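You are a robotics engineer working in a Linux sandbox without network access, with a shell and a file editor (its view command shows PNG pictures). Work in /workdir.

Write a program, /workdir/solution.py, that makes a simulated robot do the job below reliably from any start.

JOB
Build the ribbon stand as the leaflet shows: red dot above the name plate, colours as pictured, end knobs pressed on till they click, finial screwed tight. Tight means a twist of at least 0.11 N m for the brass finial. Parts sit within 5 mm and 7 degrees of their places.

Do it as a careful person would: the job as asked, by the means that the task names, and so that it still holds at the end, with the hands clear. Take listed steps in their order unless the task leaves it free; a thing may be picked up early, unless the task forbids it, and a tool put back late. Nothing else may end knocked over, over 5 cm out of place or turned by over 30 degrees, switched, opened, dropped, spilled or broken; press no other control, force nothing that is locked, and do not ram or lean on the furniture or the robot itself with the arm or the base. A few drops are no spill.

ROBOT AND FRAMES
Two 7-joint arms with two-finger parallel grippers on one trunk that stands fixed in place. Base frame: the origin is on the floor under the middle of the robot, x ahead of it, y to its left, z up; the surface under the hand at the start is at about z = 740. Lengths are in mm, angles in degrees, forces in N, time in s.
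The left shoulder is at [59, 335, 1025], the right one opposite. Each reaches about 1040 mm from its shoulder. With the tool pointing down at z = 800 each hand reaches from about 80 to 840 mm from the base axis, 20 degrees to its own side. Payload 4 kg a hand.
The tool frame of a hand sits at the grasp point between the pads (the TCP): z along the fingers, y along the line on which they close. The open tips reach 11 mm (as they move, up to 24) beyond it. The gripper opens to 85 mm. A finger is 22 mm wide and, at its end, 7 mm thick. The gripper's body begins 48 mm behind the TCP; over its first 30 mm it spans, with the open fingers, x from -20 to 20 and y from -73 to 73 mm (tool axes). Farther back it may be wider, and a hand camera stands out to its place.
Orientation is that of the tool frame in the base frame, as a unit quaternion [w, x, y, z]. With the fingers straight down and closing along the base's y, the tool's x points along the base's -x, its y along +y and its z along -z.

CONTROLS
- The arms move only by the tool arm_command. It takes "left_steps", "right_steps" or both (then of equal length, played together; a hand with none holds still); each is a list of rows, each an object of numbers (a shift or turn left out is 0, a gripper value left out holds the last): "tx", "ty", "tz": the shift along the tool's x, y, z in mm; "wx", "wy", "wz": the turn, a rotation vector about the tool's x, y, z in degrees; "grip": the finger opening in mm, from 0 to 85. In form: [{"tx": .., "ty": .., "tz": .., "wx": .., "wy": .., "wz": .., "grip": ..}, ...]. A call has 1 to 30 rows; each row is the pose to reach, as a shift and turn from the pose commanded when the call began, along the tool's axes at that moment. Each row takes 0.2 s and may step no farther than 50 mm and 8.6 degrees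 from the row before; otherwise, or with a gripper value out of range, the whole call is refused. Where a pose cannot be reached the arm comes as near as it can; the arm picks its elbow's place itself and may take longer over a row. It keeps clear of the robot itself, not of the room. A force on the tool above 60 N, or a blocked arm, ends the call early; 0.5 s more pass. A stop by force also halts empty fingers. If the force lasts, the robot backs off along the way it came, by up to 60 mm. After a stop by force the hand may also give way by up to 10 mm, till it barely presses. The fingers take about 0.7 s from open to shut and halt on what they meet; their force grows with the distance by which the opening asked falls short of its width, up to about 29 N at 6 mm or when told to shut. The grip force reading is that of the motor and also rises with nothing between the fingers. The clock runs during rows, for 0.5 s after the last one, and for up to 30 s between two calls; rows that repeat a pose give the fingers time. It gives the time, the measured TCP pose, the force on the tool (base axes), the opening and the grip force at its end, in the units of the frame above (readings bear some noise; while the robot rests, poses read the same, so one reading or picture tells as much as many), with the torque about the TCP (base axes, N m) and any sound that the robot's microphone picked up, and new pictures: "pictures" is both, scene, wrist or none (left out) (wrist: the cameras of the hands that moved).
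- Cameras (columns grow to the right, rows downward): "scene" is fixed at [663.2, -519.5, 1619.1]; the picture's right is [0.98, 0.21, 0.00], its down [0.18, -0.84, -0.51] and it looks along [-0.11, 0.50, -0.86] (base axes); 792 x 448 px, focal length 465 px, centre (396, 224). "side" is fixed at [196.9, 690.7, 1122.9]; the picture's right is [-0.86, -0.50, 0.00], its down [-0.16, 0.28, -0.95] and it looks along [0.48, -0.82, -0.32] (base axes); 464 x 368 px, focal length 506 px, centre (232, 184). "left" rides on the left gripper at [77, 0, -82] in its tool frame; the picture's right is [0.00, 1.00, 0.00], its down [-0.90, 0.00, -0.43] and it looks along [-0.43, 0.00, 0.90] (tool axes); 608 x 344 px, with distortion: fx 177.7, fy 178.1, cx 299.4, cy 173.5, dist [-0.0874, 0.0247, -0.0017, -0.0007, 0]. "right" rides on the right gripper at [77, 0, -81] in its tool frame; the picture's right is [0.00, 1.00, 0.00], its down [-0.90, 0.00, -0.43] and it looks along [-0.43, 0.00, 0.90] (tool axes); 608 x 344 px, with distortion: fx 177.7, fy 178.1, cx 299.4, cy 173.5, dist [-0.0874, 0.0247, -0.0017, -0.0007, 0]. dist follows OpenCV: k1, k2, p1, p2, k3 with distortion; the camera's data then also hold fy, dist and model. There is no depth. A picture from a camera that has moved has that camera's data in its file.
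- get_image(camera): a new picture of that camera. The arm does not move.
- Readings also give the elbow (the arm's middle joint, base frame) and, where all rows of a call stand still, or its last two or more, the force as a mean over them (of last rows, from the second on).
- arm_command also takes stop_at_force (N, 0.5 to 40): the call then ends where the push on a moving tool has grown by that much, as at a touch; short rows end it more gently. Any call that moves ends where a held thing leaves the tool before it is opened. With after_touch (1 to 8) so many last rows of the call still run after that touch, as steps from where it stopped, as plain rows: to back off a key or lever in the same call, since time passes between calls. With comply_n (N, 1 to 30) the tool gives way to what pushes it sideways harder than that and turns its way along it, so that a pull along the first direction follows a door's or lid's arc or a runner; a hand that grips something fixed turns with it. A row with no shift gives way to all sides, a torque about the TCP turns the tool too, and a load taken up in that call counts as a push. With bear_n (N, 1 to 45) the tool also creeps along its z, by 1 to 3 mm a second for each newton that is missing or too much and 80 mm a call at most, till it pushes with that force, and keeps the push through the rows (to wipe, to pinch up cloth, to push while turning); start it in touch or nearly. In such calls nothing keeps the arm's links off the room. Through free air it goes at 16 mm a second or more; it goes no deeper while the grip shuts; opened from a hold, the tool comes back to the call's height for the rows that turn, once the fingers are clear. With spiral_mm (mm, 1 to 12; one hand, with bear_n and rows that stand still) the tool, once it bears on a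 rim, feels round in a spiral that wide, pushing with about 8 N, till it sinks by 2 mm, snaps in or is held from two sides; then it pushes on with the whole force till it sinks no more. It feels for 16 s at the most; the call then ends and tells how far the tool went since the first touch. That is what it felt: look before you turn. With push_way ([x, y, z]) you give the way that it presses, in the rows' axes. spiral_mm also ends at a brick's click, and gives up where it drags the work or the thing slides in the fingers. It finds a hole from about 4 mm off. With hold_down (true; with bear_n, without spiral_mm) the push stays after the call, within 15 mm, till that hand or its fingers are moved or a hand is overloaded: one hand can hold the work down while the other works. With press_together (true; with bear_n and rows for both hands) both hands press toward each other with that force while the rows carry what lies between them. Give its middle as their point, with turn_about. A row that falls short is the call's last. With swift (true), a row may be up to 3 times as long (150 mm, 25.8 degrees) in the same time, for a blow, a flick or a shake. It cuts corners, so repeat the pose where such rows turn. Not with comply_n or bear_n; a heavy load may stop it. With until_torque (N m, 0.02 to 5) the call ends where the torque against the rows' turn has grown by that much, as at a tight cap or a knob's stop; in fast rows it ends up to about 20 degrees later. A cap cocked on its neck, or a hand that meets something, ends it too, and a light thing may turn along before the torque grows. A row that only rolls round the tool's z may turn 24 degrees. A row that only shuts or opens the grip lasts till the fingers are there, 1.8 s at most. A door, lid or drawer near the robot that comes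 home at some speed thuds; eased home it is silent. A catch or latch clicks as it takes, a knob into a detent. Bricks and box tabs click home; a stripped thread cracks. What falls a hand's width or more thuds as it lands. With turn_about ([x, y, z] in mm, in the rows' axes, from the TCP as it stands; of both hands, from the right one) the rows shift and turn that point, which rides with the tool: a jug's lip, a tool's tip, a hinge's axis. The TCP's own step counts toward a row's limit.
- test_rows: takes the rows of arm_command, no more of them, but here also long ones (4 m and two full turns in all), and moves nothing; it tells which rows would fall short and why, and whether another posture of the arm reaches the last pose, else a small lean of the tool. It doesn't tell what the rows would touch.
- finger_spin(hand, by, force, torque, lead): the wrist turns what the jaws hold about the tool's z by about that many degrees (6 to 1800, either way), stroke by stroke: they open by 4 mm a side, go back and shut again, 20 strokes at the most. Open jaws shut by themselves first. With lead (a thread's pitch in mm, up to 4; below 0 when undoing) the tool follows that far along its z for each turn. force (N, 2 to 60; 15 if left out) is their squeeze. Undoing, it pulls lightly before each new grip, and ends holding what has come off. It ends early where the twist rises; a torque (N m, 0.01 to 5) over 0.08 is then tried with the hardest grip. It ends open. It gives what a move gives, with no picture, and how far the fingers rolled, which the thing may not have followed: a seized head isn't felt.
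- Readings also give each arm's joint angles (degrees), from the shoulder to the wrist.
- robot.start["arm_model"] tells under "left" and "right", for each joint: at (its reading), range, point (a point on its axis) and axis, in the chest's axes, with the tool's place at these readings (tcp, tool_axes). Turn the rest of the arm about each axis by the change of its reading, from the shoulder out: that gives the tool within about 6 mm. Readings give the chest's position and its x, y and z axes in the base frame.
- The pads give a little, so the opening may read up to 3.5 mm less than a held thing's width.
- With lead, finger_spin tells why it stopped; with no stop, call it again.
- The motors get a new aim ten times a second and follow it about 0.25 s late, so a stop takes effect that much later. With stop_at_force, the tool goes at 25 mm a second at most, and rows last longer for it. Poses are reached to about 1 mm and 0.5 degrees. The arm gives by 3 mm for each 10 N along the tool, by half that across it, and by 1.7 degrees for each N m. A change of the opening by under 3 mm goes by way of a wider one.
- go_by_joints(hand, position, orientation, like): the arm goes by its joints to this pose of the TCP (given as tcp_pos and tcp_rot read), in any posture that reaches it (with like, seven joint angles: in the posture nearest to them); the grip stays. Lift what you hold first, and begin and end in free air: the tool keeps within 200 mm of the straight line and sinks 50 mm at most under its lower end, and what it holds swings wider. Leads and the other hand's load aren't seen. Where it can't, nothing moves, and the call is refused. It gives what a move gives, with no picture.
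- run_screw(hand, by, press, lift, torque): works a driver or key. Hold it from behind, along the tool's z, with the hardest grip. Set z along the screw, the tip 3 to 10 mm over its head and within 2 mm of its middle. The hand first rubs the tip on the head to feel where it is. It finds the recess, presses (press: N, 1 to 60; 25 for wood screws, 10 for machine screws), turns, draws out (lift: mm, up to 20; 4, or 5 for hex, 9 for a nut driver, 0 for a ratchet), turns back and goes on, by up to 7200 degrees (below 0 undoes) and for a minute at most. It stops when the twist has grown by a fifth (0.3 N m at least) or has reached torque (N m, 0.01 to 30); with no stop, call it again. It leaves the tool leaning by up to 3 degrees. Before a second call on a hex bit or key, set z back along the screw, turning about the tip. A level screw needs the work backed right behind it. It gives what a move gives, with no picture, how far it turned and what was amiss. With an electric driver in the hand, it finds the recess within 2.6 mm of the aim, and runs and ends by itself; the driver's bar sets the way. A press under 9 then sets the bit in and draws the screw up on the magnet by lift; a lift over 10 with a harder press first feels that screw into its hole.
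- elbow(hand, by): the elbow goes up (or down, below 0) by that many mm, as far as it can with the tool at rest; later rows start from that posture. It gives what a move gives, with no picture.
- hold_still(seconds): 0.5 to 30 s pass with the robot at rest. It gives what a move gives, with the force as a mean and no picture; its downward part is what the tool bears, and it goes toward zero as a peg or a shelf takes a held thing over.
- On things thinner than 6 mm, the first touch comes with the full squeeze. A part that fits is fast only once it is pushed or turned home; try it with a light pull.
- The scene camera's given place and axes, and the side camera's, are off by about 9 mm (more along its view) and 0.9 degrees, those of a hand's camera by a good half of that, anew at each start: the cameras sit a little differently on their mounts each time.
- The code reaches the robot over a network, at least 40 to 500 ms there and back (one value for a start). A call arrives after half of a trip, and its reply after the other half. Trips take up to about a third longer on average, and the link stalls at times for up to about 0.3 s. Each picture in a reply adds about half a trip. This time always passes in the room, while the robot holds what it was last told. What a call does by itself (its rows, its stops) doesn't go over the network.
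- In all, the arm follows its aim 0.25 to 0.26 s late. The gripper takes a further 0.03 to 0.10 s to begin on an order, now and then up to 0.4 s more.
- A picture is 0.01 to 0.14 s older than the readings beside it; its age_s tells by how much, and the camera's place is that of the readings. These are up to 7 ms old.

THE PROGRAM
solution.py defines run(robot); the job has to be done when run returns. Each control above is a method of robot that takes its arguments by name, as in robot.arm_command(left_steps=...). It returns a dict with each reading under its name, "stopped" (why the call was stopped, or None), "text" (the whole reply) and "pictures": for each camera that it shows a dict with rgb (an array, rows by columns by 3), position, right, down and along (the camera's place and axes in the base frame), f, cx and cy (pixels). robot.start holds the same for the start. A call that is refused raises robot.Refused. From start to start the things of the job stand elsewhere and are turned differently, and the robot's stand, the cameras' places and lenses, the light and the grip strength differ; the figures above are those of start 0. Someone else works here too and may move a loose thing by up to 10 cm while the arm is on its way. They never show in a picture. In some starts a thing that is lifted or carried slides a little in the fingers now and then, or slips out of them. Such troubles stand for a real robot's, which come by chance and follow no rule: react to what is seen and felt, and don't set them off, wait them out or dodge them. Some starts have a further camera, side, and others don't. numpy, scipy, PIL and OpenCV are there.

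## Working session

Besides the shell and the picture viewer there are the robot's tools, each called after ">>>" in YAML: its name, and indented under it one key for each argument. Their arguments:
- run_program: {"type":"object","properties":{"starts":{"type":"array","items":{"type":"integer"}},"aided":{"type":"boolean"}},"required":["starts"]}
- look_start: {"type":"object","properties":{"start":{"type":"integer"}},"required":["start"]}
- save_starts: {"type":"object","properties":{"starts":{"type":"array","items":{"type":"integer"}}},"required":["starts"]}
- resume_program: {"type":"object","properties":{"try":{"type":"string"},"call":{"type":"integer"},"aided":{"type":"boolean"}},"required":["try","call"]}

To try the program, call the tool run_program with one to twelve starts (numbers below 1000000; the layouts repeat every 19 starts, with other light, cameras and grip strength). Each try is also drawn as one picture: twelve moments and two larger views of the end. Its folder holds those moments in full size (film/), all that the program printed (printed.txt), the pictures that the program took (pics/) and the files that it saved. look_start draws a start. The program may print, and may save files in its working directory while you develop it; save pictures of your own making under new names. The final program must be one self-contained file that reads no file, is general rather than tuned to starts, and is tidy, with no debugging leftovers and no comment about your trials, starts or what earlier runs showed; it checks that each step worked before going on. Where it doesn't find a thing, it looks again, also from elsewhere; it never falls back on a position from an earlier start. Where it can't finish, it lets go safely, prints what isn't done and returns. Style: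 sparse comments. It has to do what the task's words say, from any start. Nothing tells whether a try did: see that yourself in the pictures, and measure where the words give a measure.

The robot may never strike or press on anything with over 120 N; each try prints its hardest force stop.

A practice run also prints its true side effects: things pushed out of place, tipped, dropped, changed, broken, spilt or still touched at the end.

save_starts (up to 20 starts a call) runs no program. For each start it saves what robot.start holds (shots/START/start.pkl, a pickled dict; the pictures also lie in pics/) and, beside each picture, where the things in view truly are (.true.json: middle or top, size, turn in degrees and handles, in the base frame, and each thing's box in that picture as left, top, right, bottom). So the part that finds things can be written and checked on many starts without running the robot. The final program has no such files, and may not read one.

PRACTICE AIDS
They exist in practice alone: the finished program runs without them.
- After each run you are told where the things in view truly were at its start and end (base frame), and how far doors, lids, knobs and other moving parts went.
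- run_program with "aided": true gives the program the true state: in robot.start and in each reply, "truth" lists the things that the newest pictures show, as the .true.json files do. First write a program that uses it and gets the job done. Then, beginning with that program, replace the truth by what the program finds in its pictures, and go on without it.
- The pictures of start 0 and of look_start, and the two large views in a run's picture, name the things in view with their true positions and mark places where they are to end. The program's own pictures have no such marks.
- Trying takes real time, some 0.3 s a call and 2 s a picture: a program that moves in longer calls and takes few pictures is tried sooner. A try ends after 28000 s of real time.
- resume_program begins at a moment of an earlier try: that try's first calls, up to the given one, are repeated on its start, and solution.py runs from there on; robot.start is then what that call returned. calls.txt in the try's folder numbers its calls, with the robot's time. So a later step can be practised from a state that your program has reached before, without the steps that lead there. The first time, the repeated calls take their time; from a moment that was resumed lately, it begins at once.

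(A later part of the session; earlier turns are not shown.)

View /workdir/v/scene0.png

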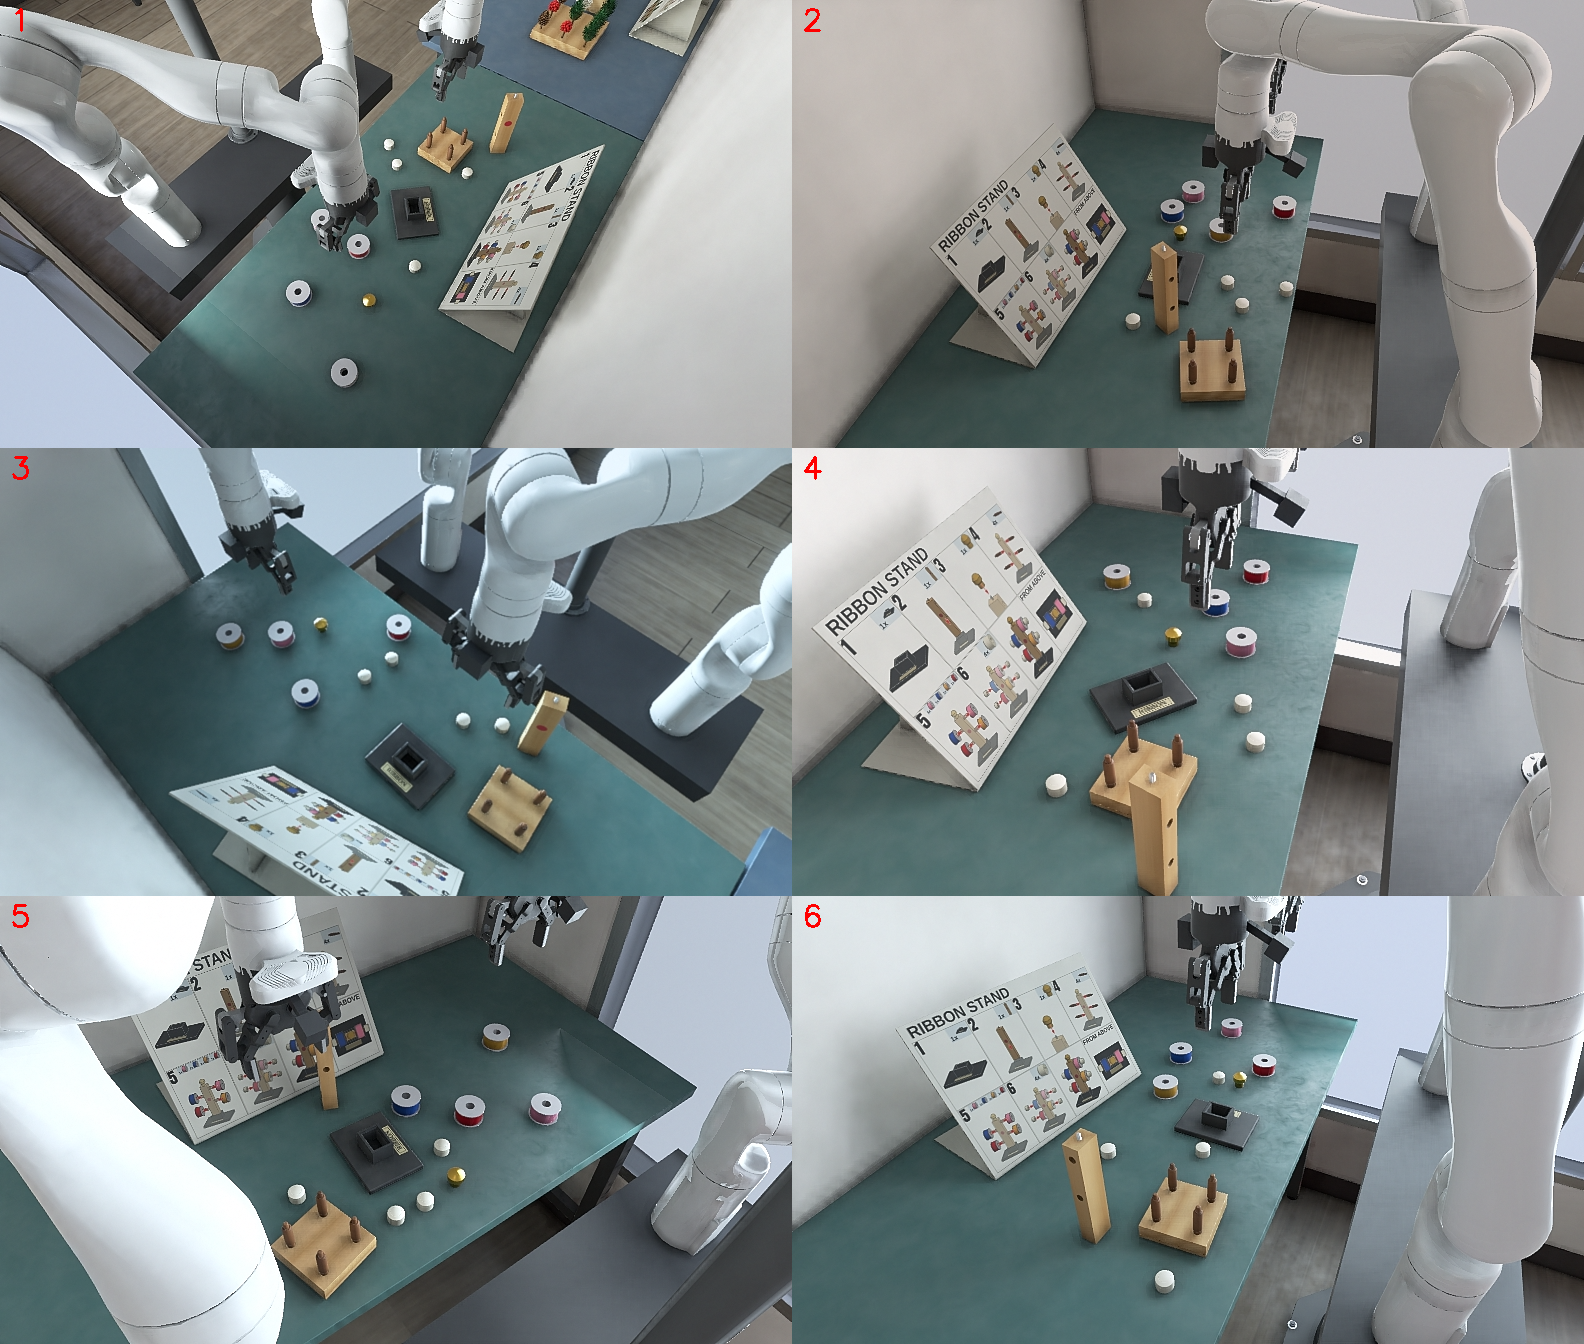

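View /workdir/v/scene1.png

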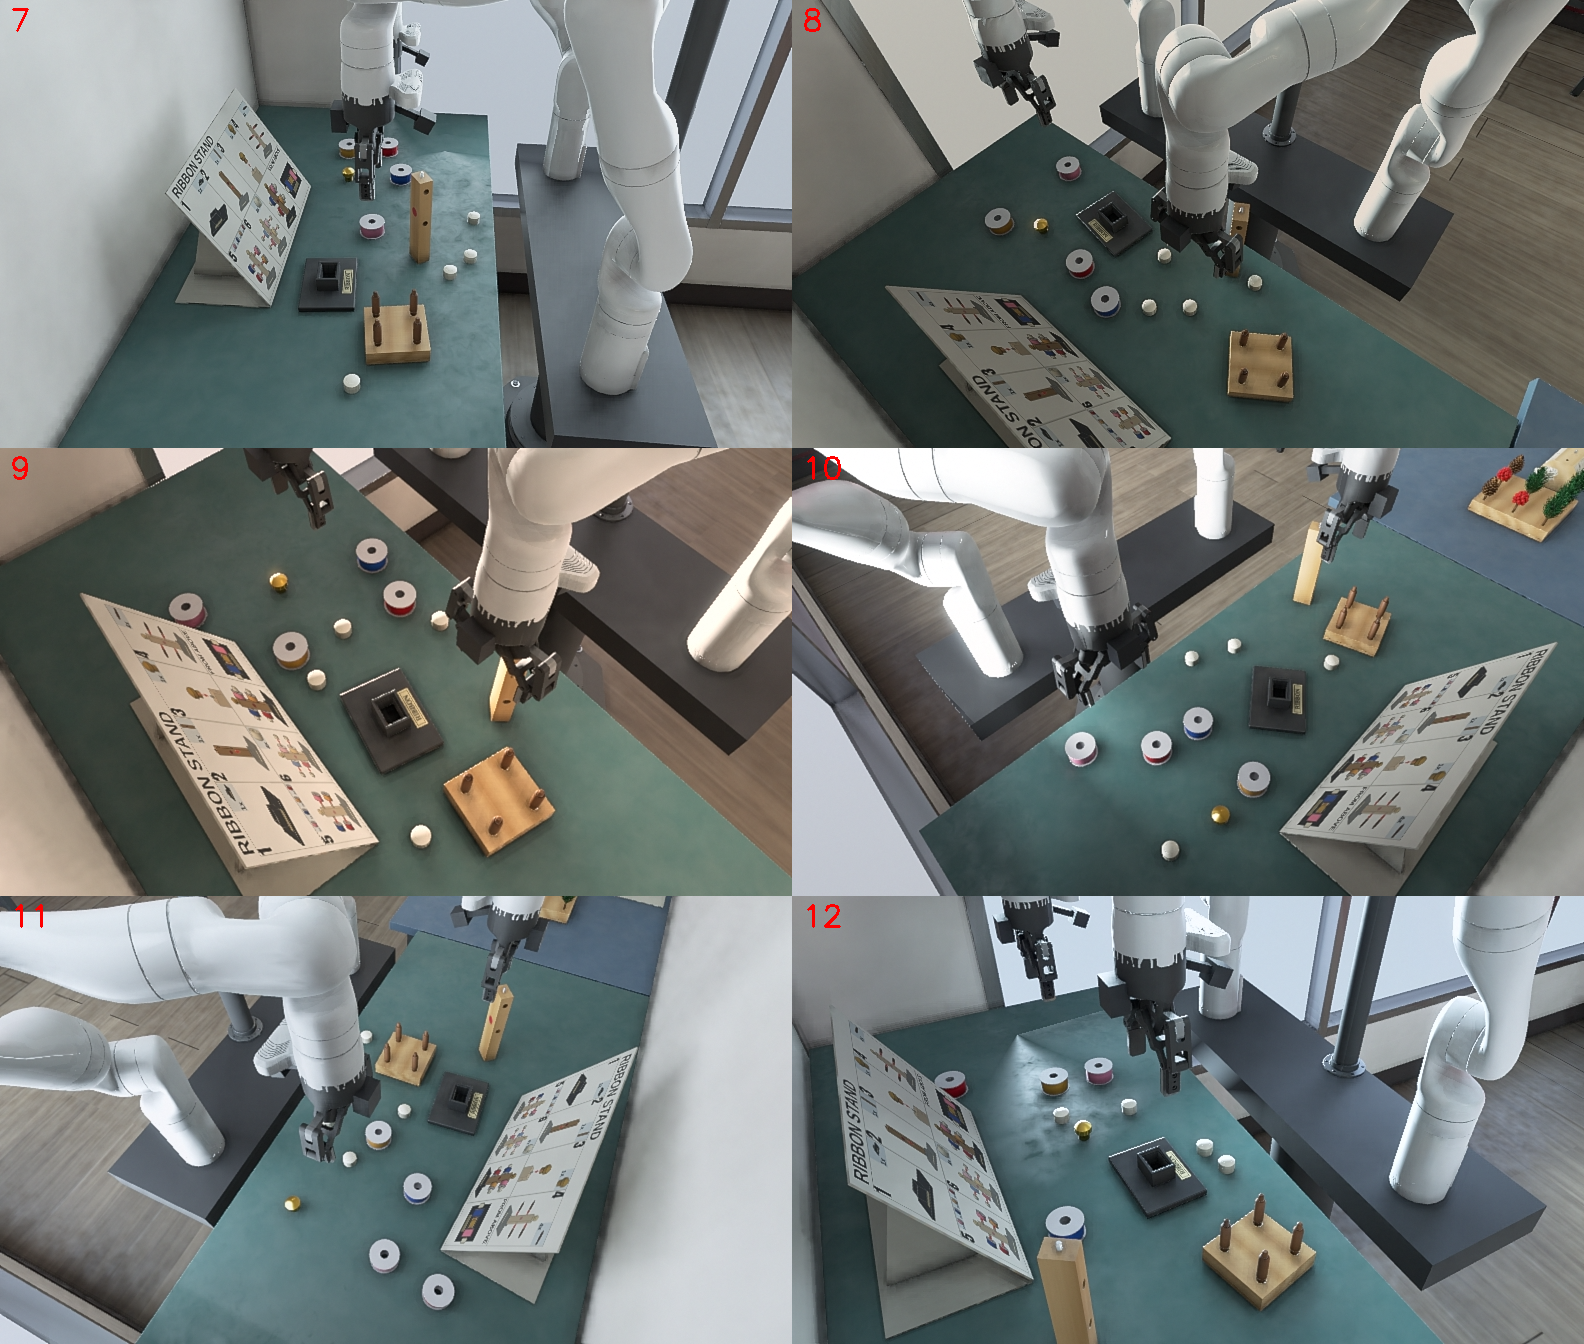

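View /workdir/v/scene2.png

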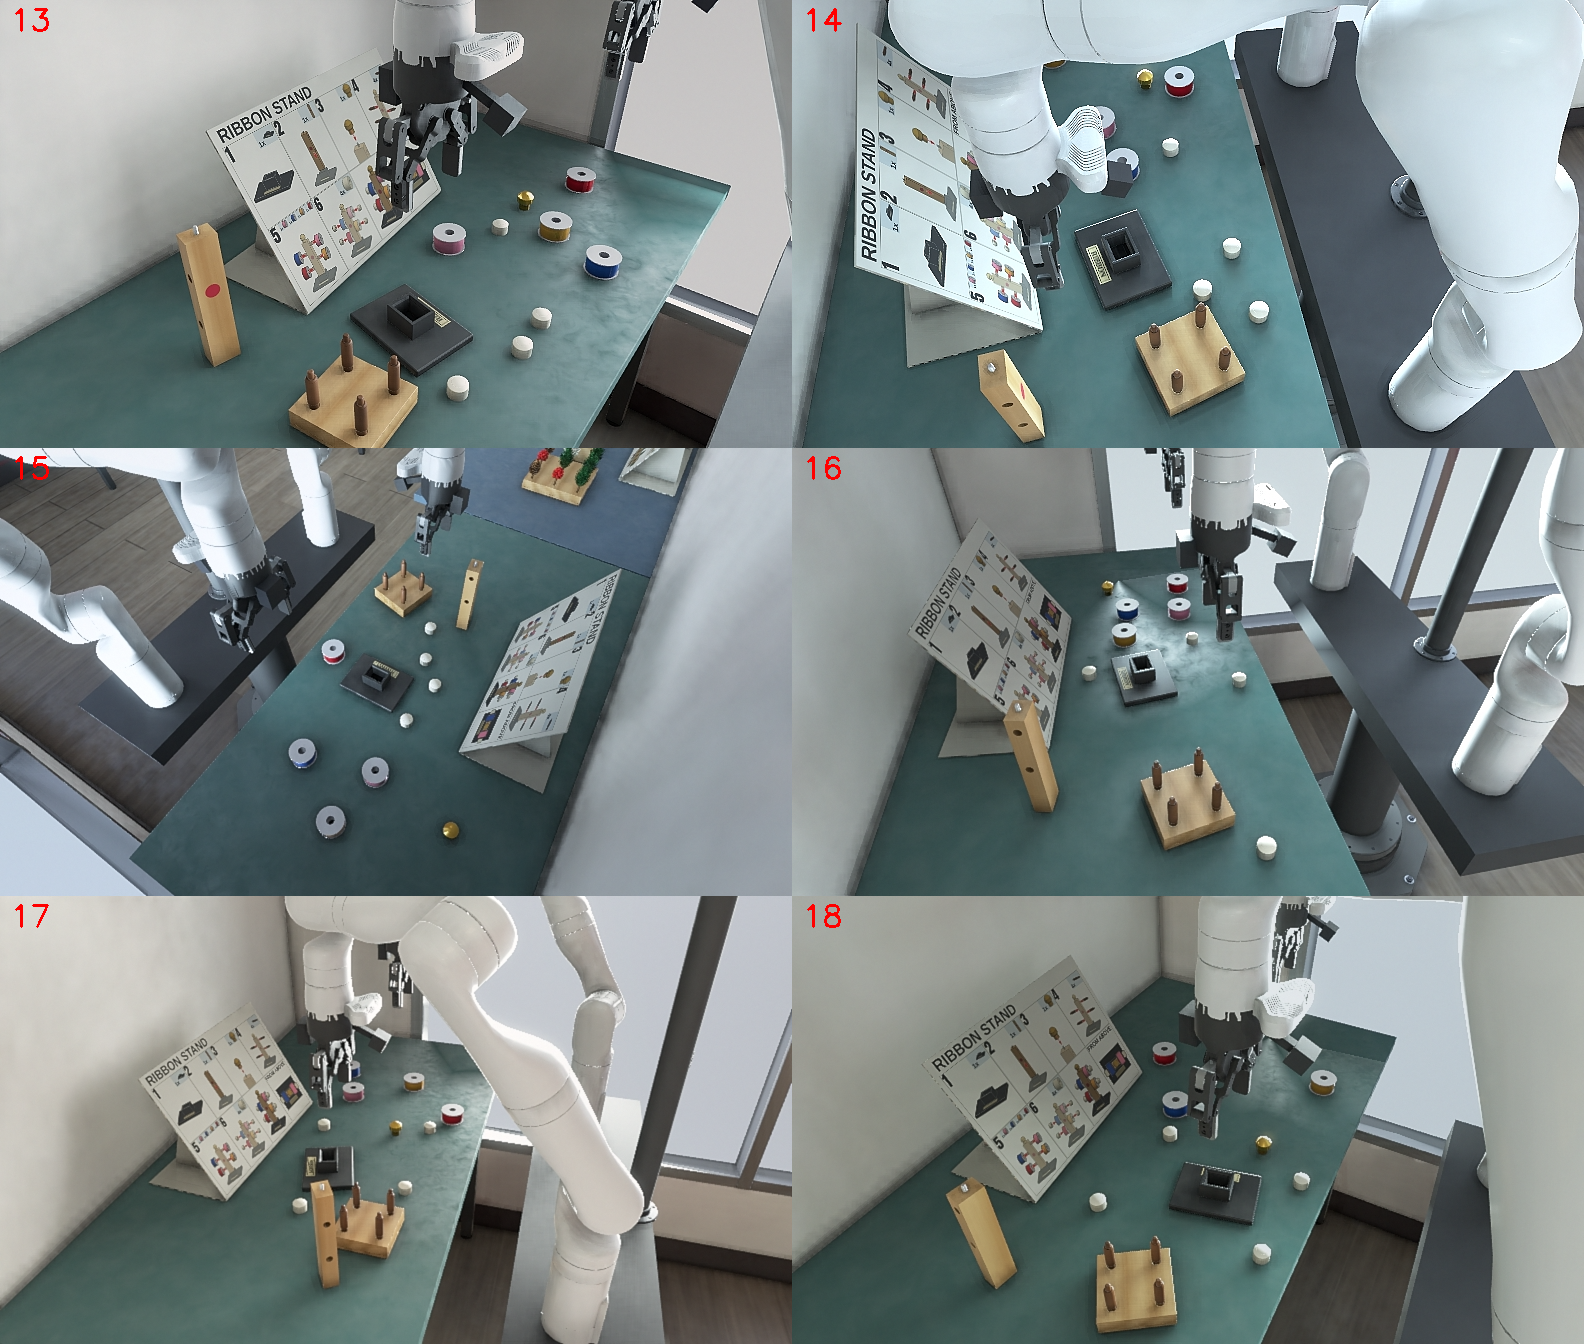

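```bash
cd /workdir; grep -E "foot|post|holder" all.txt | awk '{print $1,$2,$3,$4,$9}' | paste - - - ; grep -c . all.txt; grep -oE "^   [a-z ]+" all.txt | sort | uniq -c; grep -oE "^   [a-z ]+\[[^]]*\] \[[^]]*\]" all.txt | sed -E 's/\[[^]]*\] //' | sort | uniq -c
python3 -c "
import pickle,cv2,numpy as np
ims=[]
for s,b in ((4,(10,30,310,350)),(2,(130,110,350,380)),(9,(70,130,390,440)),(6,(90,50,360,290))):
    d=pickle.load(open(f'shots/{s}/start.pkl','rb'))
    im=d['pictures']['scene']['rgb'][b[1]:b[3],b[0]:b[2],::-1]
    ims.append(cv2.resize(im,(800,800),interpolation=cv2.INTER_CUBIC))
cv2.imwrite('v/a.png',np.vstack([np.hstack(ims[:2]),np.hstack(ims[2:])]))
"
```

```text
arm holder [594.0, 149.0, -84.0	iron foot [617.0, -41.0, -46.0	wooden post [702.0, 268.0, -84.0
arm holder [475.0, 292.0, -92.0	iron foot [519.0, 66.0, 133.0	wooden post [596.0, 388.0, 37.0
arm holder [462.0, 193.0, -73.0	iron foot [603.0, -36.0, 91.0	wooden post [575.0, 101.0, -35.0
arm holder [460.0, 197.0, -83.0	iron foot [525.0, 1.0, 89.0	wooden post [327.0, 150.0, 112.0
arm holder [507.0, 207.0, -95.0	iron foot [580.0, 35.0, -133.0	wooden post [437.0, 343.0, -14.0
arm holder [349.0, 168.0, -74.0	iron foot [467.0, -5.0, -3.0	wooden post [624.0, -1.0, 158.0
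arm holder [419.0, 290.0, -85.0	iron foot [467.0, 35.0, 1.0	wooden post [539.0, 374.0, 86.0
arm holder [432.0, 284.0, -81.0	iron foot [581.0, 153.0, -84.0	wooden post [404.0, 46.0, 121.0
arm holder [504.0, 306.0, -57.0	iron foot [432.0, -142.0, 80.0	wooden post [357.0, 140.0, 30.0
arm holder [529.0, 284.0, -99.0	iron foot [562.0, 80.0, -103.0	wooden post [417.0, 177.0, -131.0
arm holder [546.0, 297.0, -71.0	iron foot [546.0, 26.0, 129.0	wooden post [399.0, 291.0, -157.0
arm holder [368.0, 75.0, -88.0	iron foot [530.0, 13.0, 96.0	wooden post [542.0, 184.0, -51.0
arm holder [385.0, 341.0, -76.0	iron foot [440.0, 118.0, -88.0	wooden post [660.0, 353.0, -33.0
arm holder [529.0, 315.0, -85.0	iron foot [562.0, 151.0, -13.0	wooden post [740.0, 349.0, -104.0
arm holder [369.0, 232.0, -72.0	iron foot [447.0, 47.0, 105.0	wooden post [590.0, 286.0, -84.0
arm holder [403.0, 239.0, -105.0	iron foot [493.0, -44.0, -179.0	wooden post [592.0, 238.0, -82.0
arm holder [564.0, 307.0, -79.0	iron foot [597.0, -23.0, 97.0	wooden post [784.0, 253.0, 77.0
arm holder [447.0, 214.0, -91.0	iron foot [595.0, 44.0, 110.0	wooden post [478.0, 346.0, -55.0
arm holder [536.0, 195.0, -55.0	iron foot [516.0, -42.0, 14.0	wooden post [742.0, 270.0, 80.0
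arm holder [594.0, 149.0, -84.0	iron foot [617.0, -41.0, -46.0	wooden post [702.0, 268.0, -84.0
340
     20    arm holder 
     20    brass finial 
     80    end knob 
     20    iron foot 
     20    small blue ribbon spool 
     20    small gold ribbon spool 
     20    small pink ribbon spool 
     20    small red ribbon spool 
     80    spool arm 
     20    wooden post 
     20    arm holder [114.0, 114.0, 30.0]
     20    brass finial [30.0, 30.0, 36.0]
     80    end knob [28.0, 28.0, 21.0]
     20    iron foot [150.0, 110.0, 42.0]
     20    small blue ribbon spool [56.0, 56.0, 30.0]
     20    small gold ribbon spool [56.0, 56.0, 30.0]
     20    small pink ribbon spool [56.0, 56.0, 30.0]
     20    small red ribbon spool [56.0, 56.0, 30.0]
     80    spool arm [15.0, 15.0, 82.0]
     20    wooden post [40.0, 28.0, 216.0]
```

View /workdir/v/a.png

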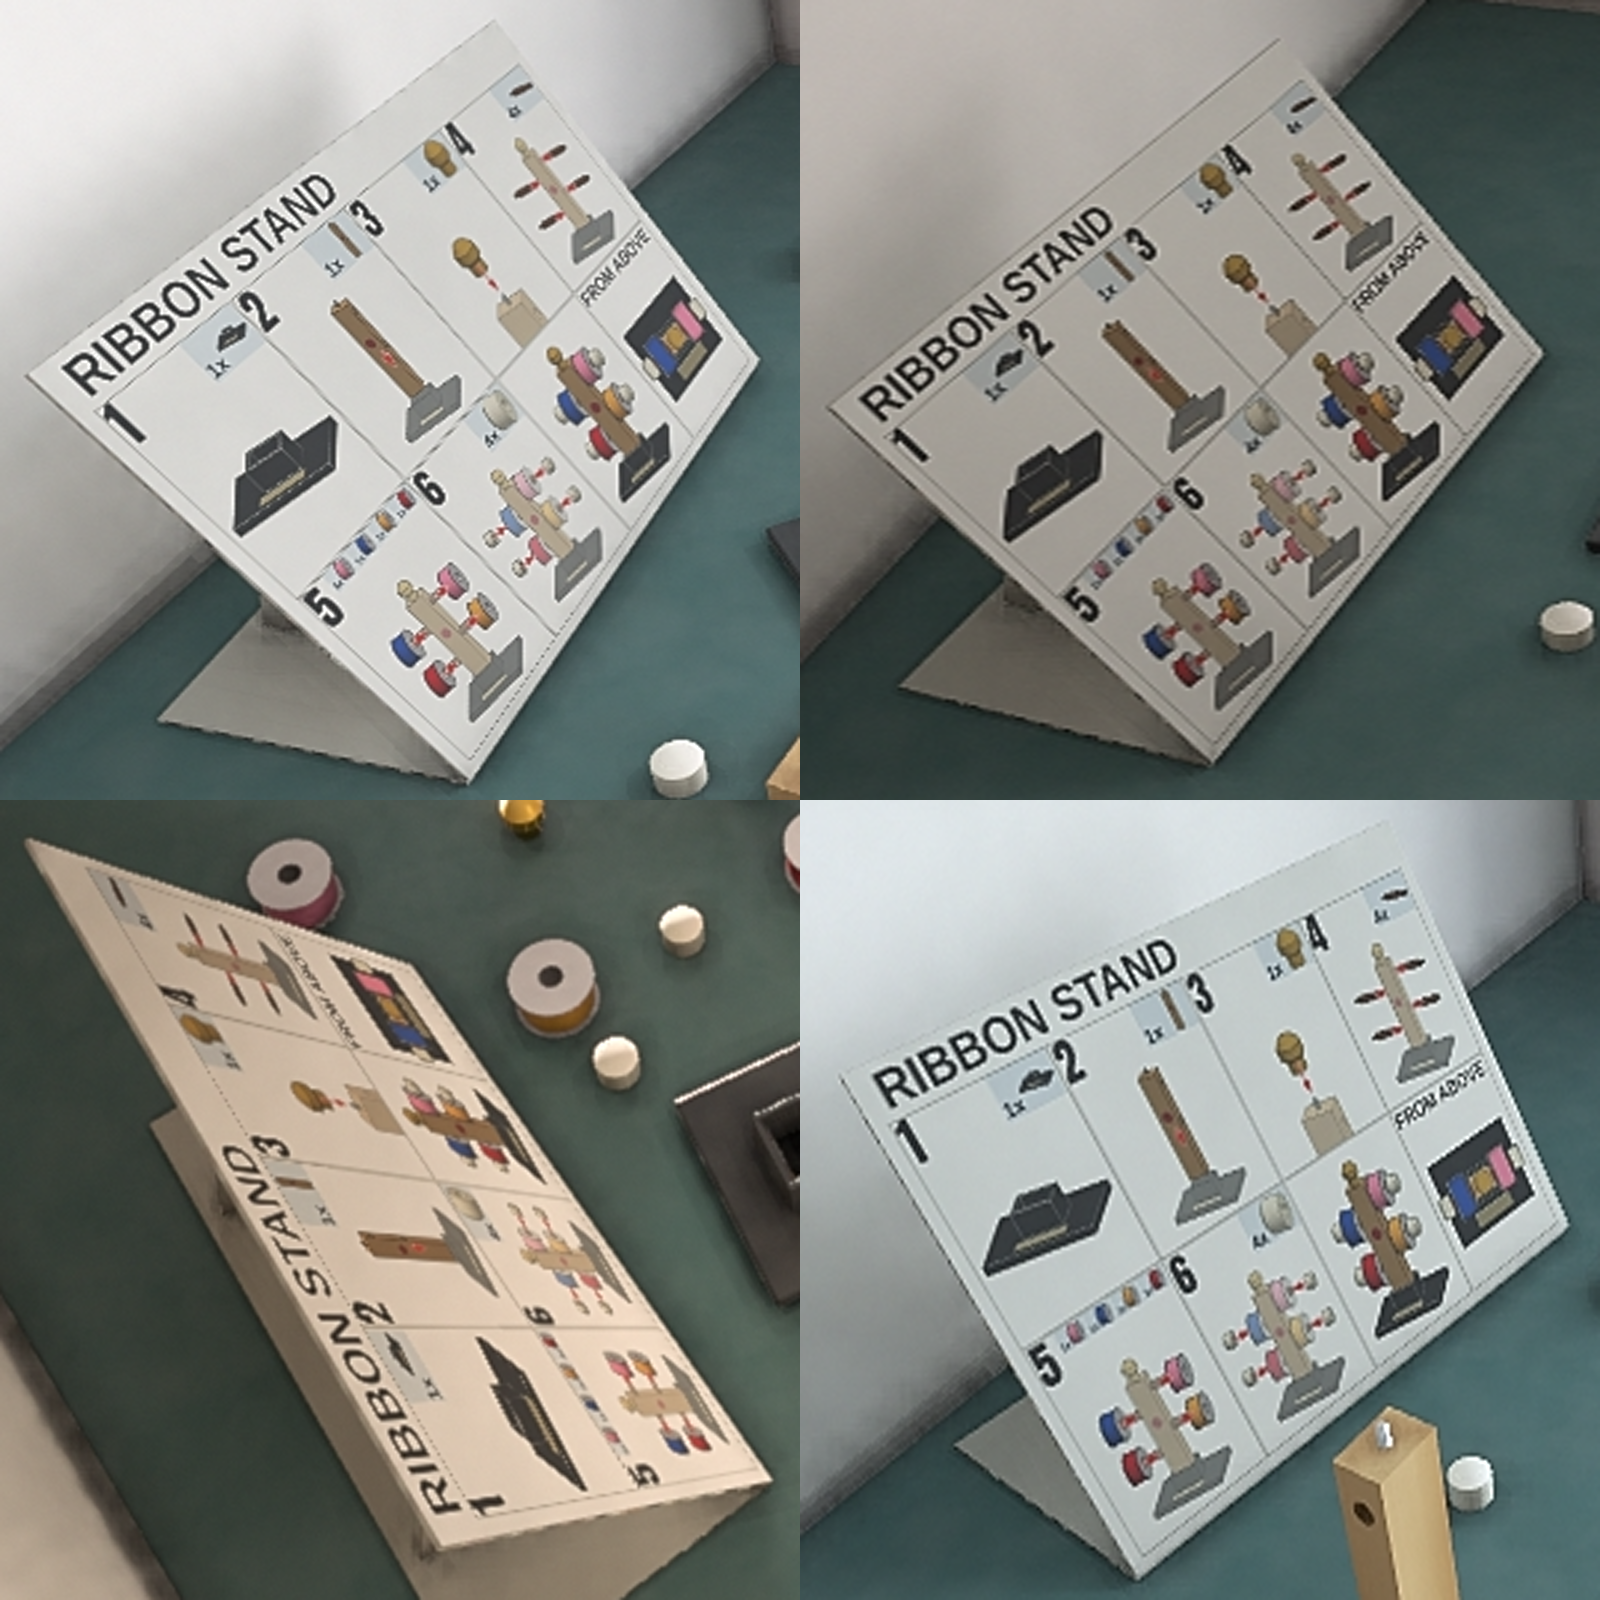

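```bash
cd /workdir; mkdir -p src exp; cat > exp/base0.py <<'EOF'
import numpy as np, cv2, pickle, time
from scipy.spatial.transform import Rotation as Rot

def unit(v):
    v=np.asarray(v,float); return v/np.linalg.norm(v)
def rotv(v): return Rot.from_rotvec(np.radians(np.asarray(v,float))).as_matrix()
def logr(R): return np.degrees(Rot.from_matrix(R).as_rotvec())
def rz(a): return rotv([0,0,a])
def ry(a): return rotv([0,a,0])
def rx(a): return rotv([a,0,0])
DOWN=np.diag([-1.,1,-1])
V=lambda *a: np.array(a,float)

class X:
    def __init__(s,robot):
        s.r=robot; s.last=robot.start; s.log=[]; s.truth=robot.start.get('truth')
    def pose(s,h):
        q=s.last[h+'_tcp_rot']
        return np.array(s.last[h+'_tcp_pos'],float),Rot.from_quat([q[1],q[2],q[3],q[0]]).as_matrix()
    def take(s,rep,tag=''):
        if 'left_tcp_pos' in rep or 'right_tcp_pos' in rep: s.last={**s.last,**rep}
        if rep.get('truth'): s.truth=rep['truth']
        return rep
    def show(s,h,tag=''):
        l=s.last
        print(tag,'t',l['clock'],h,l[h+'_tcp_pos'],'F',l[h+'_contact_force'],'T',l[h+'_torque'],'w',l[h+'_grip_width'],l[h+'_grasp_force'],'q',l[h+'_joint angles'],'stop',l.get('stopped'))
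        ex=[x for x in l['text'].split('\n') if not x.startswith(('left_','right_','clock','chest'))]
        if ex: print('    ',ex)
    def rows(s,h,path,grip=None):
        p0,R0=s.pose(h); out=[]
        for p,R in path:
            t=R0.T@(p-p0); w=logr(R0.T@R)
            d=dict(zip(('tx','ty','tz','wx','wy','wz'),map(float,[*t,*w])))
            if grip is not None: d['grip']=grip
            out.append(d)
        return out
    def move(s,h,p,R=None,grip=None,step=40,astep=8,**kw):
        p0,R0=s.pose(h); p=np.asarray(p,float)
        R=R0 if R is None else R
        w=logr(R0.T@R)
        n=int(max(1,np.ceil(np.linalg.norm(p-p0)/step),np.ceil(np.linalg.norm(w)/astep)))
        path=[(p0+(p-p0)*i/n,R0@rotv(w*i/n)) for i in range(1,n+1)]
        for i in range(0,n,30):
            rep=s.take(s.r.arm_command(**{h+'_steps':s.rows(h,path[i:i+30],grip)},**kw))
            if rep['stopped']: break
        p1,R1=s.pose(h)
        if rep['stopped'] or np.linalg.norm(p1-p)>2: s.show(h,'  short by %s'%np.round(p1-p,1))
        return rep
    def roll(s,h,a):
        n=int(np.ceil(abs(a)/20))
        return s.take(s.r.arm_command(**{h+'_steps':[{'wz':a*i/n} for i in range(1,n+1)]}))
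    def cmd(s,h,rows,**kw):
        return s.take(s.r.arm_command(**{h+'_steps':rows},**kw))
    def grip(s,h,g):
        return s.cmd(h,[{'grip':g},{}])
    def joints(s,h,p,R,like=None):
        q=Rot.from_matrix(R).as_quat()
        kw={} if like is None else {'like':list(map(float,like))}
        return s.take(s.r.go_by_joints(hand=h,position=list(map(float,p)),orientation=[float(q[3]),*map(float,q[:3])],**kw))
    def pic(s,cam,tag):
        rep=s.r.get_image(camera=cam)
        if rep.get('truth'): s.truth=rep['truth']
        s.log.append(dict(tag=tag,cam=cam,pic=rep['pictures'][cam],truth=rep.get('truth'),state={k:v for k,v in s.last.items() if k not in('pictures','arm_model','truth')}))
        return rep
    def find(s,name):
        return [t for t in s.truth if name in t['name']]
    def save(s):
        pickle.dump(s.log,open('log.pkl','wb'))
    def aim(s,h,target,dist,yaw,tilt):
        R=rz(yaw)@ry(-tilt)@DOWN
        c=np.asarray(target,float)-dist*(R@unit([-0.25,0,0.97]))
        s.move(h,c-R@V(77,0,-82),R)
EOF
cat > exp/e1.py <<'EOF'
def run(robot):
    import os
    print(os.getcwd(), os.cpu_count())
    x=X(robot); T=list(x.truth); print(T[0]); print([t['name'] for t in T])
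    g=lambda n:[np.array(t['centre']) for t in T if n in t['name']]
    try:
        x.move('left',[450,250,1100])
        x.move('right',[600,-60,1080],ry(-35)@DOWN); r=x.pic('right','leaf0'); print({k:v for k,v in r.items() if k not in('pictures','truth')})
        x.move('right',[740,-110,960],ry(-35)@DOWN); x.pic('right','leaf1'); x.show('right')
        x.move('right',[740,40,960],ry(-35)@DOWN); x.pic('right','leaf2'); x.show('right')
        x.move('right',[600,-60,1000],DOWN)
        f=g('foot')[0]
        x.move('right',[f[0]+30,f[1],830],DOWN); x.pic('right','foot'); x.show('right'); print(x.last['text'])
        for n,z in (('finial',800),('blue',800),('knob',790)):
            f=g(n); f=min(f,key=lambda c:c[1])
            x.move('right',[f[0],f[1],850],DOWN)
            x.move('right',[f[0],f[1],z],DOWN); x.pic('right',n)
            x.move('right',[f[0],f[1],762],DOWN); x.pic('right',n+'low'); x.show('right')
            x.move('right',[f[0],f[1],850],DOWN)
        x.move('right',[450,-300,1050],DOWN)
        p=g('post')[0]
        x.move('left',[p[0]-10,p[1],990],DOWN); x.pic('left','posttop')
        x.move('left',[p[0]-140,p[1],1000],ry(-40)@DOWN); x.pic('left','post1'); x.show('left')
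        x.move('left',[p[0]-140,p[1]+140,1000],rz(-45)@ry(-45)@DOWN); x.show('left')
        x.move('left',[p[0]-20,p[1]+90,900],rz(-80)@ry(-55)@DOWN); x.pic('left','post2'); x.show('left')
        x.pic('scene','s');x.pic('side','s')
        x.move('left',[p[0]-140,p[1]+140,1000],rz(-45)@ry(-45)@DOWN)
        x.move('left',[500,180,950],DOWN)
        x.move('left',[520,180,850],ry(-20)@DOWN); x.pic('left','arms'); x.show('left')
        x.pic('side','s')
        x.move('left',[500,180,1000],DOWN)
    finally:
        x.save()
EOF
cat exp/base0.py exp/e1.py > solution.py
```

```text
(no output)
```

>>> run_program:
  starts: [0]
  aided: true

```text
start 0: the program ran to its end; ended at 49 s after 44 calls; force stops 0; side effects: none; picture: runs/002_start0/film.png
truly, at the start (base frame, mm): iron foot middle [617.0, -41.0, 761.0], turned -46.0 degrees; wooden post middle [702.0, 268.0, 848.0], turned -84.0 degrees; spool arm middle [555.0, 180.0, 789.0], turned -84.0 degrees; small red ribbon spool middle [630.0, -207.0, 755.0], turned -127.0 degrees; spool arm middle [563.0, 110.0, 789.0], turned -84.0 degrees; small gold ribbon spool middle [762.0, -311.0, 755.0], turned 128.0 degrees; spool arm middle [625.0, 188.0, 789.0], turned -84.0 degrees; small blue ribbon spool middle [413.0, -325.0, 755.0], turned -138.0 degrees; spool arm middle [633.0, 118.0, 789.0], turned -84.0 degrees; small pink ribbon spool middle [650.0, -323.0, 755.0], turned -168.0 degrees; brass finial middle [570.0, -298.0, 758.0], turned -49.0 degrees; end knob middle [438.0, 162.0, 750.0], turned 93.0 degrees; end knob middle [466.0, -107.0, 750.0], turned -163.0 degrees; end knob middle [462.0, 73.0, 750.0], turned -70.0 degrees; end knob middle [403.0, -120.0,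 750.0], turned -132.0 degrees; arm holder middle [594.0, 149.0, 755.0], turned -84.0 degrees
truly, at the end (base frame, mm): iron foot middle [667.0, -64.0, 761.0], turned -48.0 degrees; wooden post middle [702.0, 268.0, 848.0], turned -84.0 degrees; spool arm middle [555.0, 180.0, 789.0], turned -84.0 degrees; small red ribbon spool middle [630.0, -207.0, 755.0], turned -127.0 degrees; spool arm middle [563.0, 110.0, 789.0], turned -84.0 degrees; small gold ribbon spool middle [762.0, -311.0, 755.0], turned 128.0 degrees; spool arm middle [625.0, 188.0, 789.0], turned -84.0 degrees; small blue ribbon spool middle [413.0, -325.0, 755.0], turned -138.0 degrees; spool arm middle [633.0, 118.0, 789.0], turned -84.0 degrees; small pink ribbon spool middle [650.0, -323.0, 755.0], turned -168.0 degrees; brass finial middle [570.0, -298.0, 758.0], turned -49.0 degrees; end knob middle [438.0, 162.0, 750.0], turned 93.0 degrees; end knob middle [466.0, -107.0, 750.0], turned -163.0 degrees; end knob middle [462.0, 73.0, 750.0], turned -70.0 degrees; end knob middle [403.0, -120.0, 750.0], turned -132.0 degrees; arm holder middle [594.0, 149.0, 755.0], turned -84.0 degrees
8.0, 97.4, 175.3] stop None
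     ['left hand out of reach, approached as far as the arm can: row 6 (row 6: joint 7 at its end (1 is at the shoulder); short by 9.0 mm and 3.0 degrees)', "left joints allow a turn about the tool's z of: [0.0, -360.0]"]
 t 41.1 left [561.6, 398.4, 998.6] F [0.2, 0.5, -0.4] T [0.04, 0.0, 0.0] w 85.2 0.1 q [-56.5, 98.4, -141.7, 106.1, 88.0, 97.4, 175.3] stop None
     ['left hand out of reach, approached as far as the arm can: row 6 (row 6: joint 7 at its end (1 is at the shoulder); short by 9.0 mm and 3.0 degrees)', "left joints allow a turn about the tool's z of: [0.0, -360.0]"]
  short by [-119.1   39.5   97.4] t 42.1 left [562.9, 397.5, 997.4] F [0.3, 0.0, -0.5] T [0.01, 0.03, 0.0] w 85.2 0.1 q [-51.9, 101.2, -148.0, 105.9, 91.3, 104.2, 175.5] stop None
     ['left hand out of reach, approached as far as the arm can: row 1 (row 1: joint 7 at its end (1 is at the shoulder); short by 30.0 mm and 8.0 degrees)', "left joints allow a turn about the tool's z of: [0.0, -350.0]"]
 t 42.1 left [562.9, 397.5, 997.4] F [0.3, 0.0, -0.5] T [0.01, 0.03, 0.0] w 85.2 0.1 q [-51.9, 101.2, -148.0, 105.9, 91.3, 104.2, 175.5] stop None
     ['left hand out of reach, approached as far as the arm can: row 1 (row 1: joint 7 at its end (1 is at the shoulder); short by 30.0 mm and 8.0 degrees)', "left joints allow a turn about the tool's z of: [0.0, -350.0]"]
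  short by [  0.8 -10.2  -2.4] t 43.4 left [562.8, 397.8, 997.6] F [0.0, 0.3, 0.1] T [0.0, -0.02, -0.01] w 85.2 0.1 q [-51.9, 101.2, -148.0, 105.9, 91.3, 104.2, 175.4] stop None
     ['left hand out of reach, approached as far as the arm can: row 1 (row 1: joint 7 at its end (1 is at the shoulder); short by 11.0 mm and 3.0 degrees)', "left joints allow a turn about the tool's z of: [0.0, -350.0]"]
  short by [ 2.7  1.7 -0.3] t 46.9 left [522.7, 181.7, 849.7] F [-0.2, -0.5, 0.1] T [-0.03, 0.02, -0.02] w 85.2 0.0 q [-23.3, 70.3, -91.1, 113.7, 91.5, 83.0, 88.0] stop None
     ["left joints allow a turn about the tool's z of: [80.0, -260.0]"]
 t 46.9 left [522.7, 181.7, 849.7] F [-0.2, -0.5, 0.1] T [-0.03, 0.02, -0.02] w 85.2 0.0 q [-23.3, 70.3, -91.1, 113.7, 91.5, 83.0, 88.0] stop None
     ["left joints allow a turn about the tool's z of: [80.0, -260.0]"]
  short by [-2.6 -1.7  0.7] t 48.7 left [497.4, 178.3, 1000.7] F [-0.3, 1.1, 0.0] T [0.01, 0.0, -0.01] w 85.2 0.1 q [-20.7, 58.8, -98.8, 84.4, 59.5, 100.3, 111.2] stop None
     ["left joints allow a turn about the tool's z of: [70.0, -330.0]"]
```

```bash
cd /workdir; ls runs runs/002_start0 runs/002_start0/pics; cut -c1-900 runs/002_start0/printed.txt | head -50; head -20 runs/002_start0/calls.txt | cut -c1-200
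cat > mont.py <<'EOF'
import sys,pickle,cv2,numpy as np
def mont(ims,cols,out,scale=1):
    ims=[cv2.resize(i,None,fx=scale,fy=scale,interpolation=cv2.INTER_CUBIC) if scale!=1 else i for i in ims]
    h=max(i.shape[0] for i in ims); w=max(i.shape[1] for i in ims)
    rows=(len(ims)+cols-1)//cols
    M=np.zeros((rows*h,cols*w,3),np.uint8)
    for k,i in enumerate(ims):
        M[k//cols*h:k//cols*h+i.shape[0],k%cols*w:k%cols*w+i.shape[1]]=i
    cv2.imwrite(out,M)
if __name__=='__main__':
    L=pickle.load(open(sys.argv[1]+'/log.pkl','rb'))
    sc=float(sys.argv[2]); cols=int(sys.argv[3])
    idx=[int(a) for a in sys.argv[4:]] or range(len(L))
    ims=[]
    for i in idx:
        im=L[i]['pic']['rgb'][:,:,::-1].copy(); cv2.putText(im,f"{i} {L[i]['tag']}",(5,15),0,.5,(0,0,255),1); ims.append(im)
    mont(ims,cols,'v/a.png',sc)
EOF
python3 mont.py runs/002_start0 2 1 0 1 2
```

```text
runs:
002_start0

runs/002_start0:
calls.txt
film
film.png
log.pkl
pics
printed.txt
solution.py

runs/002_start0/pics:
000_left.json
000_left.png
000_right.json
000_right.png
000_scene.json
000_scene.png
000_side.json
000_side.png
003_right.json
003_right.png
006_right.json
006_right.png
008_right.json
008_right.png
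012_right.json
012_right.png
015_right.json
015_right.png
017_right.json
017_right.png
022_right.json
022_right.png
024_right.json
024_right.png
029_right.json
029_right.png
032_right.json
032_right.png
037_left.json
037_left.png
039_left.json
039_left.png
043_left.json
043_left.png
044_scene.json
044_scene.png
045_side.json
045_side.png
049_left.json
049_left.png
050_side.json
050_side.png
/workdir/runs/002_start0 2
{'name': 'iron foot', 'centre': [617.0, -41.0, 761.0], 'size': [150.0, 110.0, 42.0], 'yaw': -46.0, 'tilt': 0, 'foot_top_z': [740.0, 782.0]}
['iron foot', 'wooden post', 'spool arm', 'small red ribbon spool', 'spool arm', 'small gold ribbon spool', 'spool arm', 'small blue ribbon spool', 'spool arm', 'small pink ribbon spool', 'brass finial', 'end knob', 'end knob', 'end knob', 'end knob', 'arm holder']
  short by [-0.5 -2.5  4.2] t 1.2 left [449.5, 247.5, 1104.2] F [-0.8, 1.5, -0.1] T [-0.01, 0.0, 0.03] w 85.2 0.0 q [-25.2, 17.6, -51.5, 81.7, 13.7, 87.0, 154.4] stop None
     ["left joints allow a turn about the tool's z of: [60.0, -340.0]"]
  short by [-0.5 -1.6  2.1] t 4.2 right [599.5, -61.6, 1082.1] F [-0.1, 0.3, 0.2] T [-0.01, 0.0, 0.01] w 85.1 0.1 q [-0.5, 33.1, -62.8, 83.4, 63.1, 67.6, 107.7] stop None
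     ["right joints allow a turn about the tool's z of: [360.0, -70.0]"]
{'stopped': None, 'text': 'taken', 'taken': ''}
 t 6.8 right [739.4, -111.0, 960.1] F [-0.5, 0.4, -0.7] T [-0.01, 0.03, -0.02] w 85.1 0.2 q [-2.7, 50.4, -54.3, 75.7, 74.1, 55.6, 112.9] stop None
     ["right joints allow a turn about the tool's z of: [360.0, -60.0]"]
  short by [ 0.   2.8 -5. ] t 8.4 right [740.0, 42.8, 955.0] F [0.2, 0.2, 0.3] T [0.06, 0.04, -0.01] w 85.1 0.0 q [18.5, 58.7, -50.6, 54.2, 74.0, 65.6, 113.2] stop None
     ["right joints allow a turn about the tool's z of: [340.0, -60.0]"]
 t 8.4 right [740.0, 42.8, 955.0] F [0.2, 0.2, 0.3] T [0.06, 0.04, -0.01] w 85.1 0.0 q [18.5, 58.7, -50.6, 54.2, 74.0, 65.6, 113.2] stop None
     ["right joints allow a turn about the tool's z of: [340.0, -60.0]"]
  short by [-0.4  1.5  2.6] t 10.9 right [599.6, -58.5, 1002.6] F [0.1, -0.2, -0.4] T [0.02, 0.01, 0.02] w 85.1 0.1 q [6.6, 54.9, -64.1, 48.4, 47.6, 96.3, 130.9] stop None
     ["right joints allow a turn about the tool's z of: [330.0, -50.0]"]
  short by [ 1.  -4.3  0.8] t 13.3 right [648.0, -45.3, 830.8] F [-1.1, 0.8, -0.4] T [-0.01, 0.01, 0.01] w 85.1 0.0 q [7.6, 69.1, -59.2, 50.6, 54.1, 81.5, 130.1] stop None
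     ["right joints allow a turn about the tool's z of: [340.0, -50.0]"]
 t 13.3 right [648.0, -45.3, 830.8] F [-1.1, 0.8, -0.4] T [-0.01, 0.01, 0.01] w 85.1 0.0 q [7.6, 69.1, -59.2, 50.6, 54.1, 81.5, 130.1] stop None
     ["right joints allow a turn about the tool's z of: [340.0, -50.0]"]
clock: 13.3
left_tcp_pos: [449.9, 247.1, 1103.8]
left_tcp_rot: [0.0, 0.0, 1.0, 0.0]
left_contact_force: [0.5, 0.9, -0.1]
left_torque: [-0.01, 0.03, 0.03]
left_grip_width: 85.2
left_grasp_force: 0.1
left_joint angles: [-24.9, 17.9, -51.4, 81.4, 13.9, 87.2, 154.2]
left_elbow: [169.9, 391.2, 1426.4]
right_tcp_pos: [648.0, -45.3, 830.8]
right_tcp_rot: [0.001, 0.002, 1.0, 0.002]
right_contact_force: [-1.1, 0.8, -0.4]
right_torque: [-0.01, 0.01, 0.01]
right_grip_width: 85.1
right_grasp_force: 0.0
right_joint angles: [7.6, 69.1, -59.2, 50.6, 54.1, 81.5, 130.1]
right_elbow: [449.6, -288.2, 1181.5]
right joints allow a turn about the tool's z of: [340.0, -50.0]
chest position: [-0.1, 0.1, 1024.8]
chest axes: [[1.0, 0.0, 0.0], [0.0, 1.0, 0.0], [0.0, 0.0, 1.0]]
  short by [0.4 2.1 0.7] t 15.6 right [570.4, -295.9, 850.7] F [0.3, -1.5, -0.7] T [0.08, 0.04, -0.01] w 85.1 0.0 q [-29.3, 57.2, -65.6, 87.6, 54.0, 71.1, 135.2] stop None
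     ["right joints allow a turn about the tool's z of: [360.0, -50.0]"]
  short by [ 0.7  1.6 -2. ] t 16.7 right [570.7, -296.4, 798.0] F [-0.9, 0.2, 0.3] T [0.02, 0.02, 0.04] w 85.1 0.1 q [-28.0, 61.1, -61.7, 89.8, 57.9, 65.9, 132.8] stop None
     ["right joints allow a turn about the tool's z of: [360.0, -50.0]"]
 t 17.6 right [569.9, -297.7, 763.3] F [0.3, 1.3, 0.3] T [-0.02, 0.03, 0.0] w 85.1 0.0 q [-27.5, 63.6, -59.0, 91.6, 61.0, 61.6, 130.8] stop None
     ["right joints allow a turn about the tool's z of: [360.0, -50.0]"]
  short by [ 1.3 -0.4 -2.4] t 21.4 right [414.3, -325.4, 847.6] F [1.0, 0.1, 0.4] T [-0.01, 0.03, -0.02] w 85.1 0.1 q [-45.3, 46.3, -71.6, 118.6, 53.9, 57.8, 125.0] stop None
     ["right joints allow a turn about the tool's z of: [360.0, -70.0]"]
  short by [-1.9  1.2  1.8] t 22.4 right [411.1, -323.8, 801.8] F [0.1, -0.2, 0.2] T [0.0, -0.03, 0.03] w 85.1 0.1 q [-40.8, 49.7, -64.6, 121.8, 61.4, 52.0, 118.1] stop None
     ["right joints allow a turn about the tool's z of: [360.0, -70.0]"]
1 1.2 s arm_command
2 4.2 s arm_command
3 4.3 s get_image
4 6.8 s arm_command
5 6.9 s get_image
6 8.4 s arm_command
7 8.5 s get_image
8 10.9 s arm_command
9 13.3 s arm_command
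10 13.4 s get_image
11 15.6 s arm_command
12 16.7 s arm_command
13 16.8 s get_image
14 17.6 s arm_command
15 17.8 s get_image
16 19.2 s arm_command
17 21.4 s arm_command
18 22.4 s arm_command
19 22.5 s get_image
20 24.1 s arm_command
```

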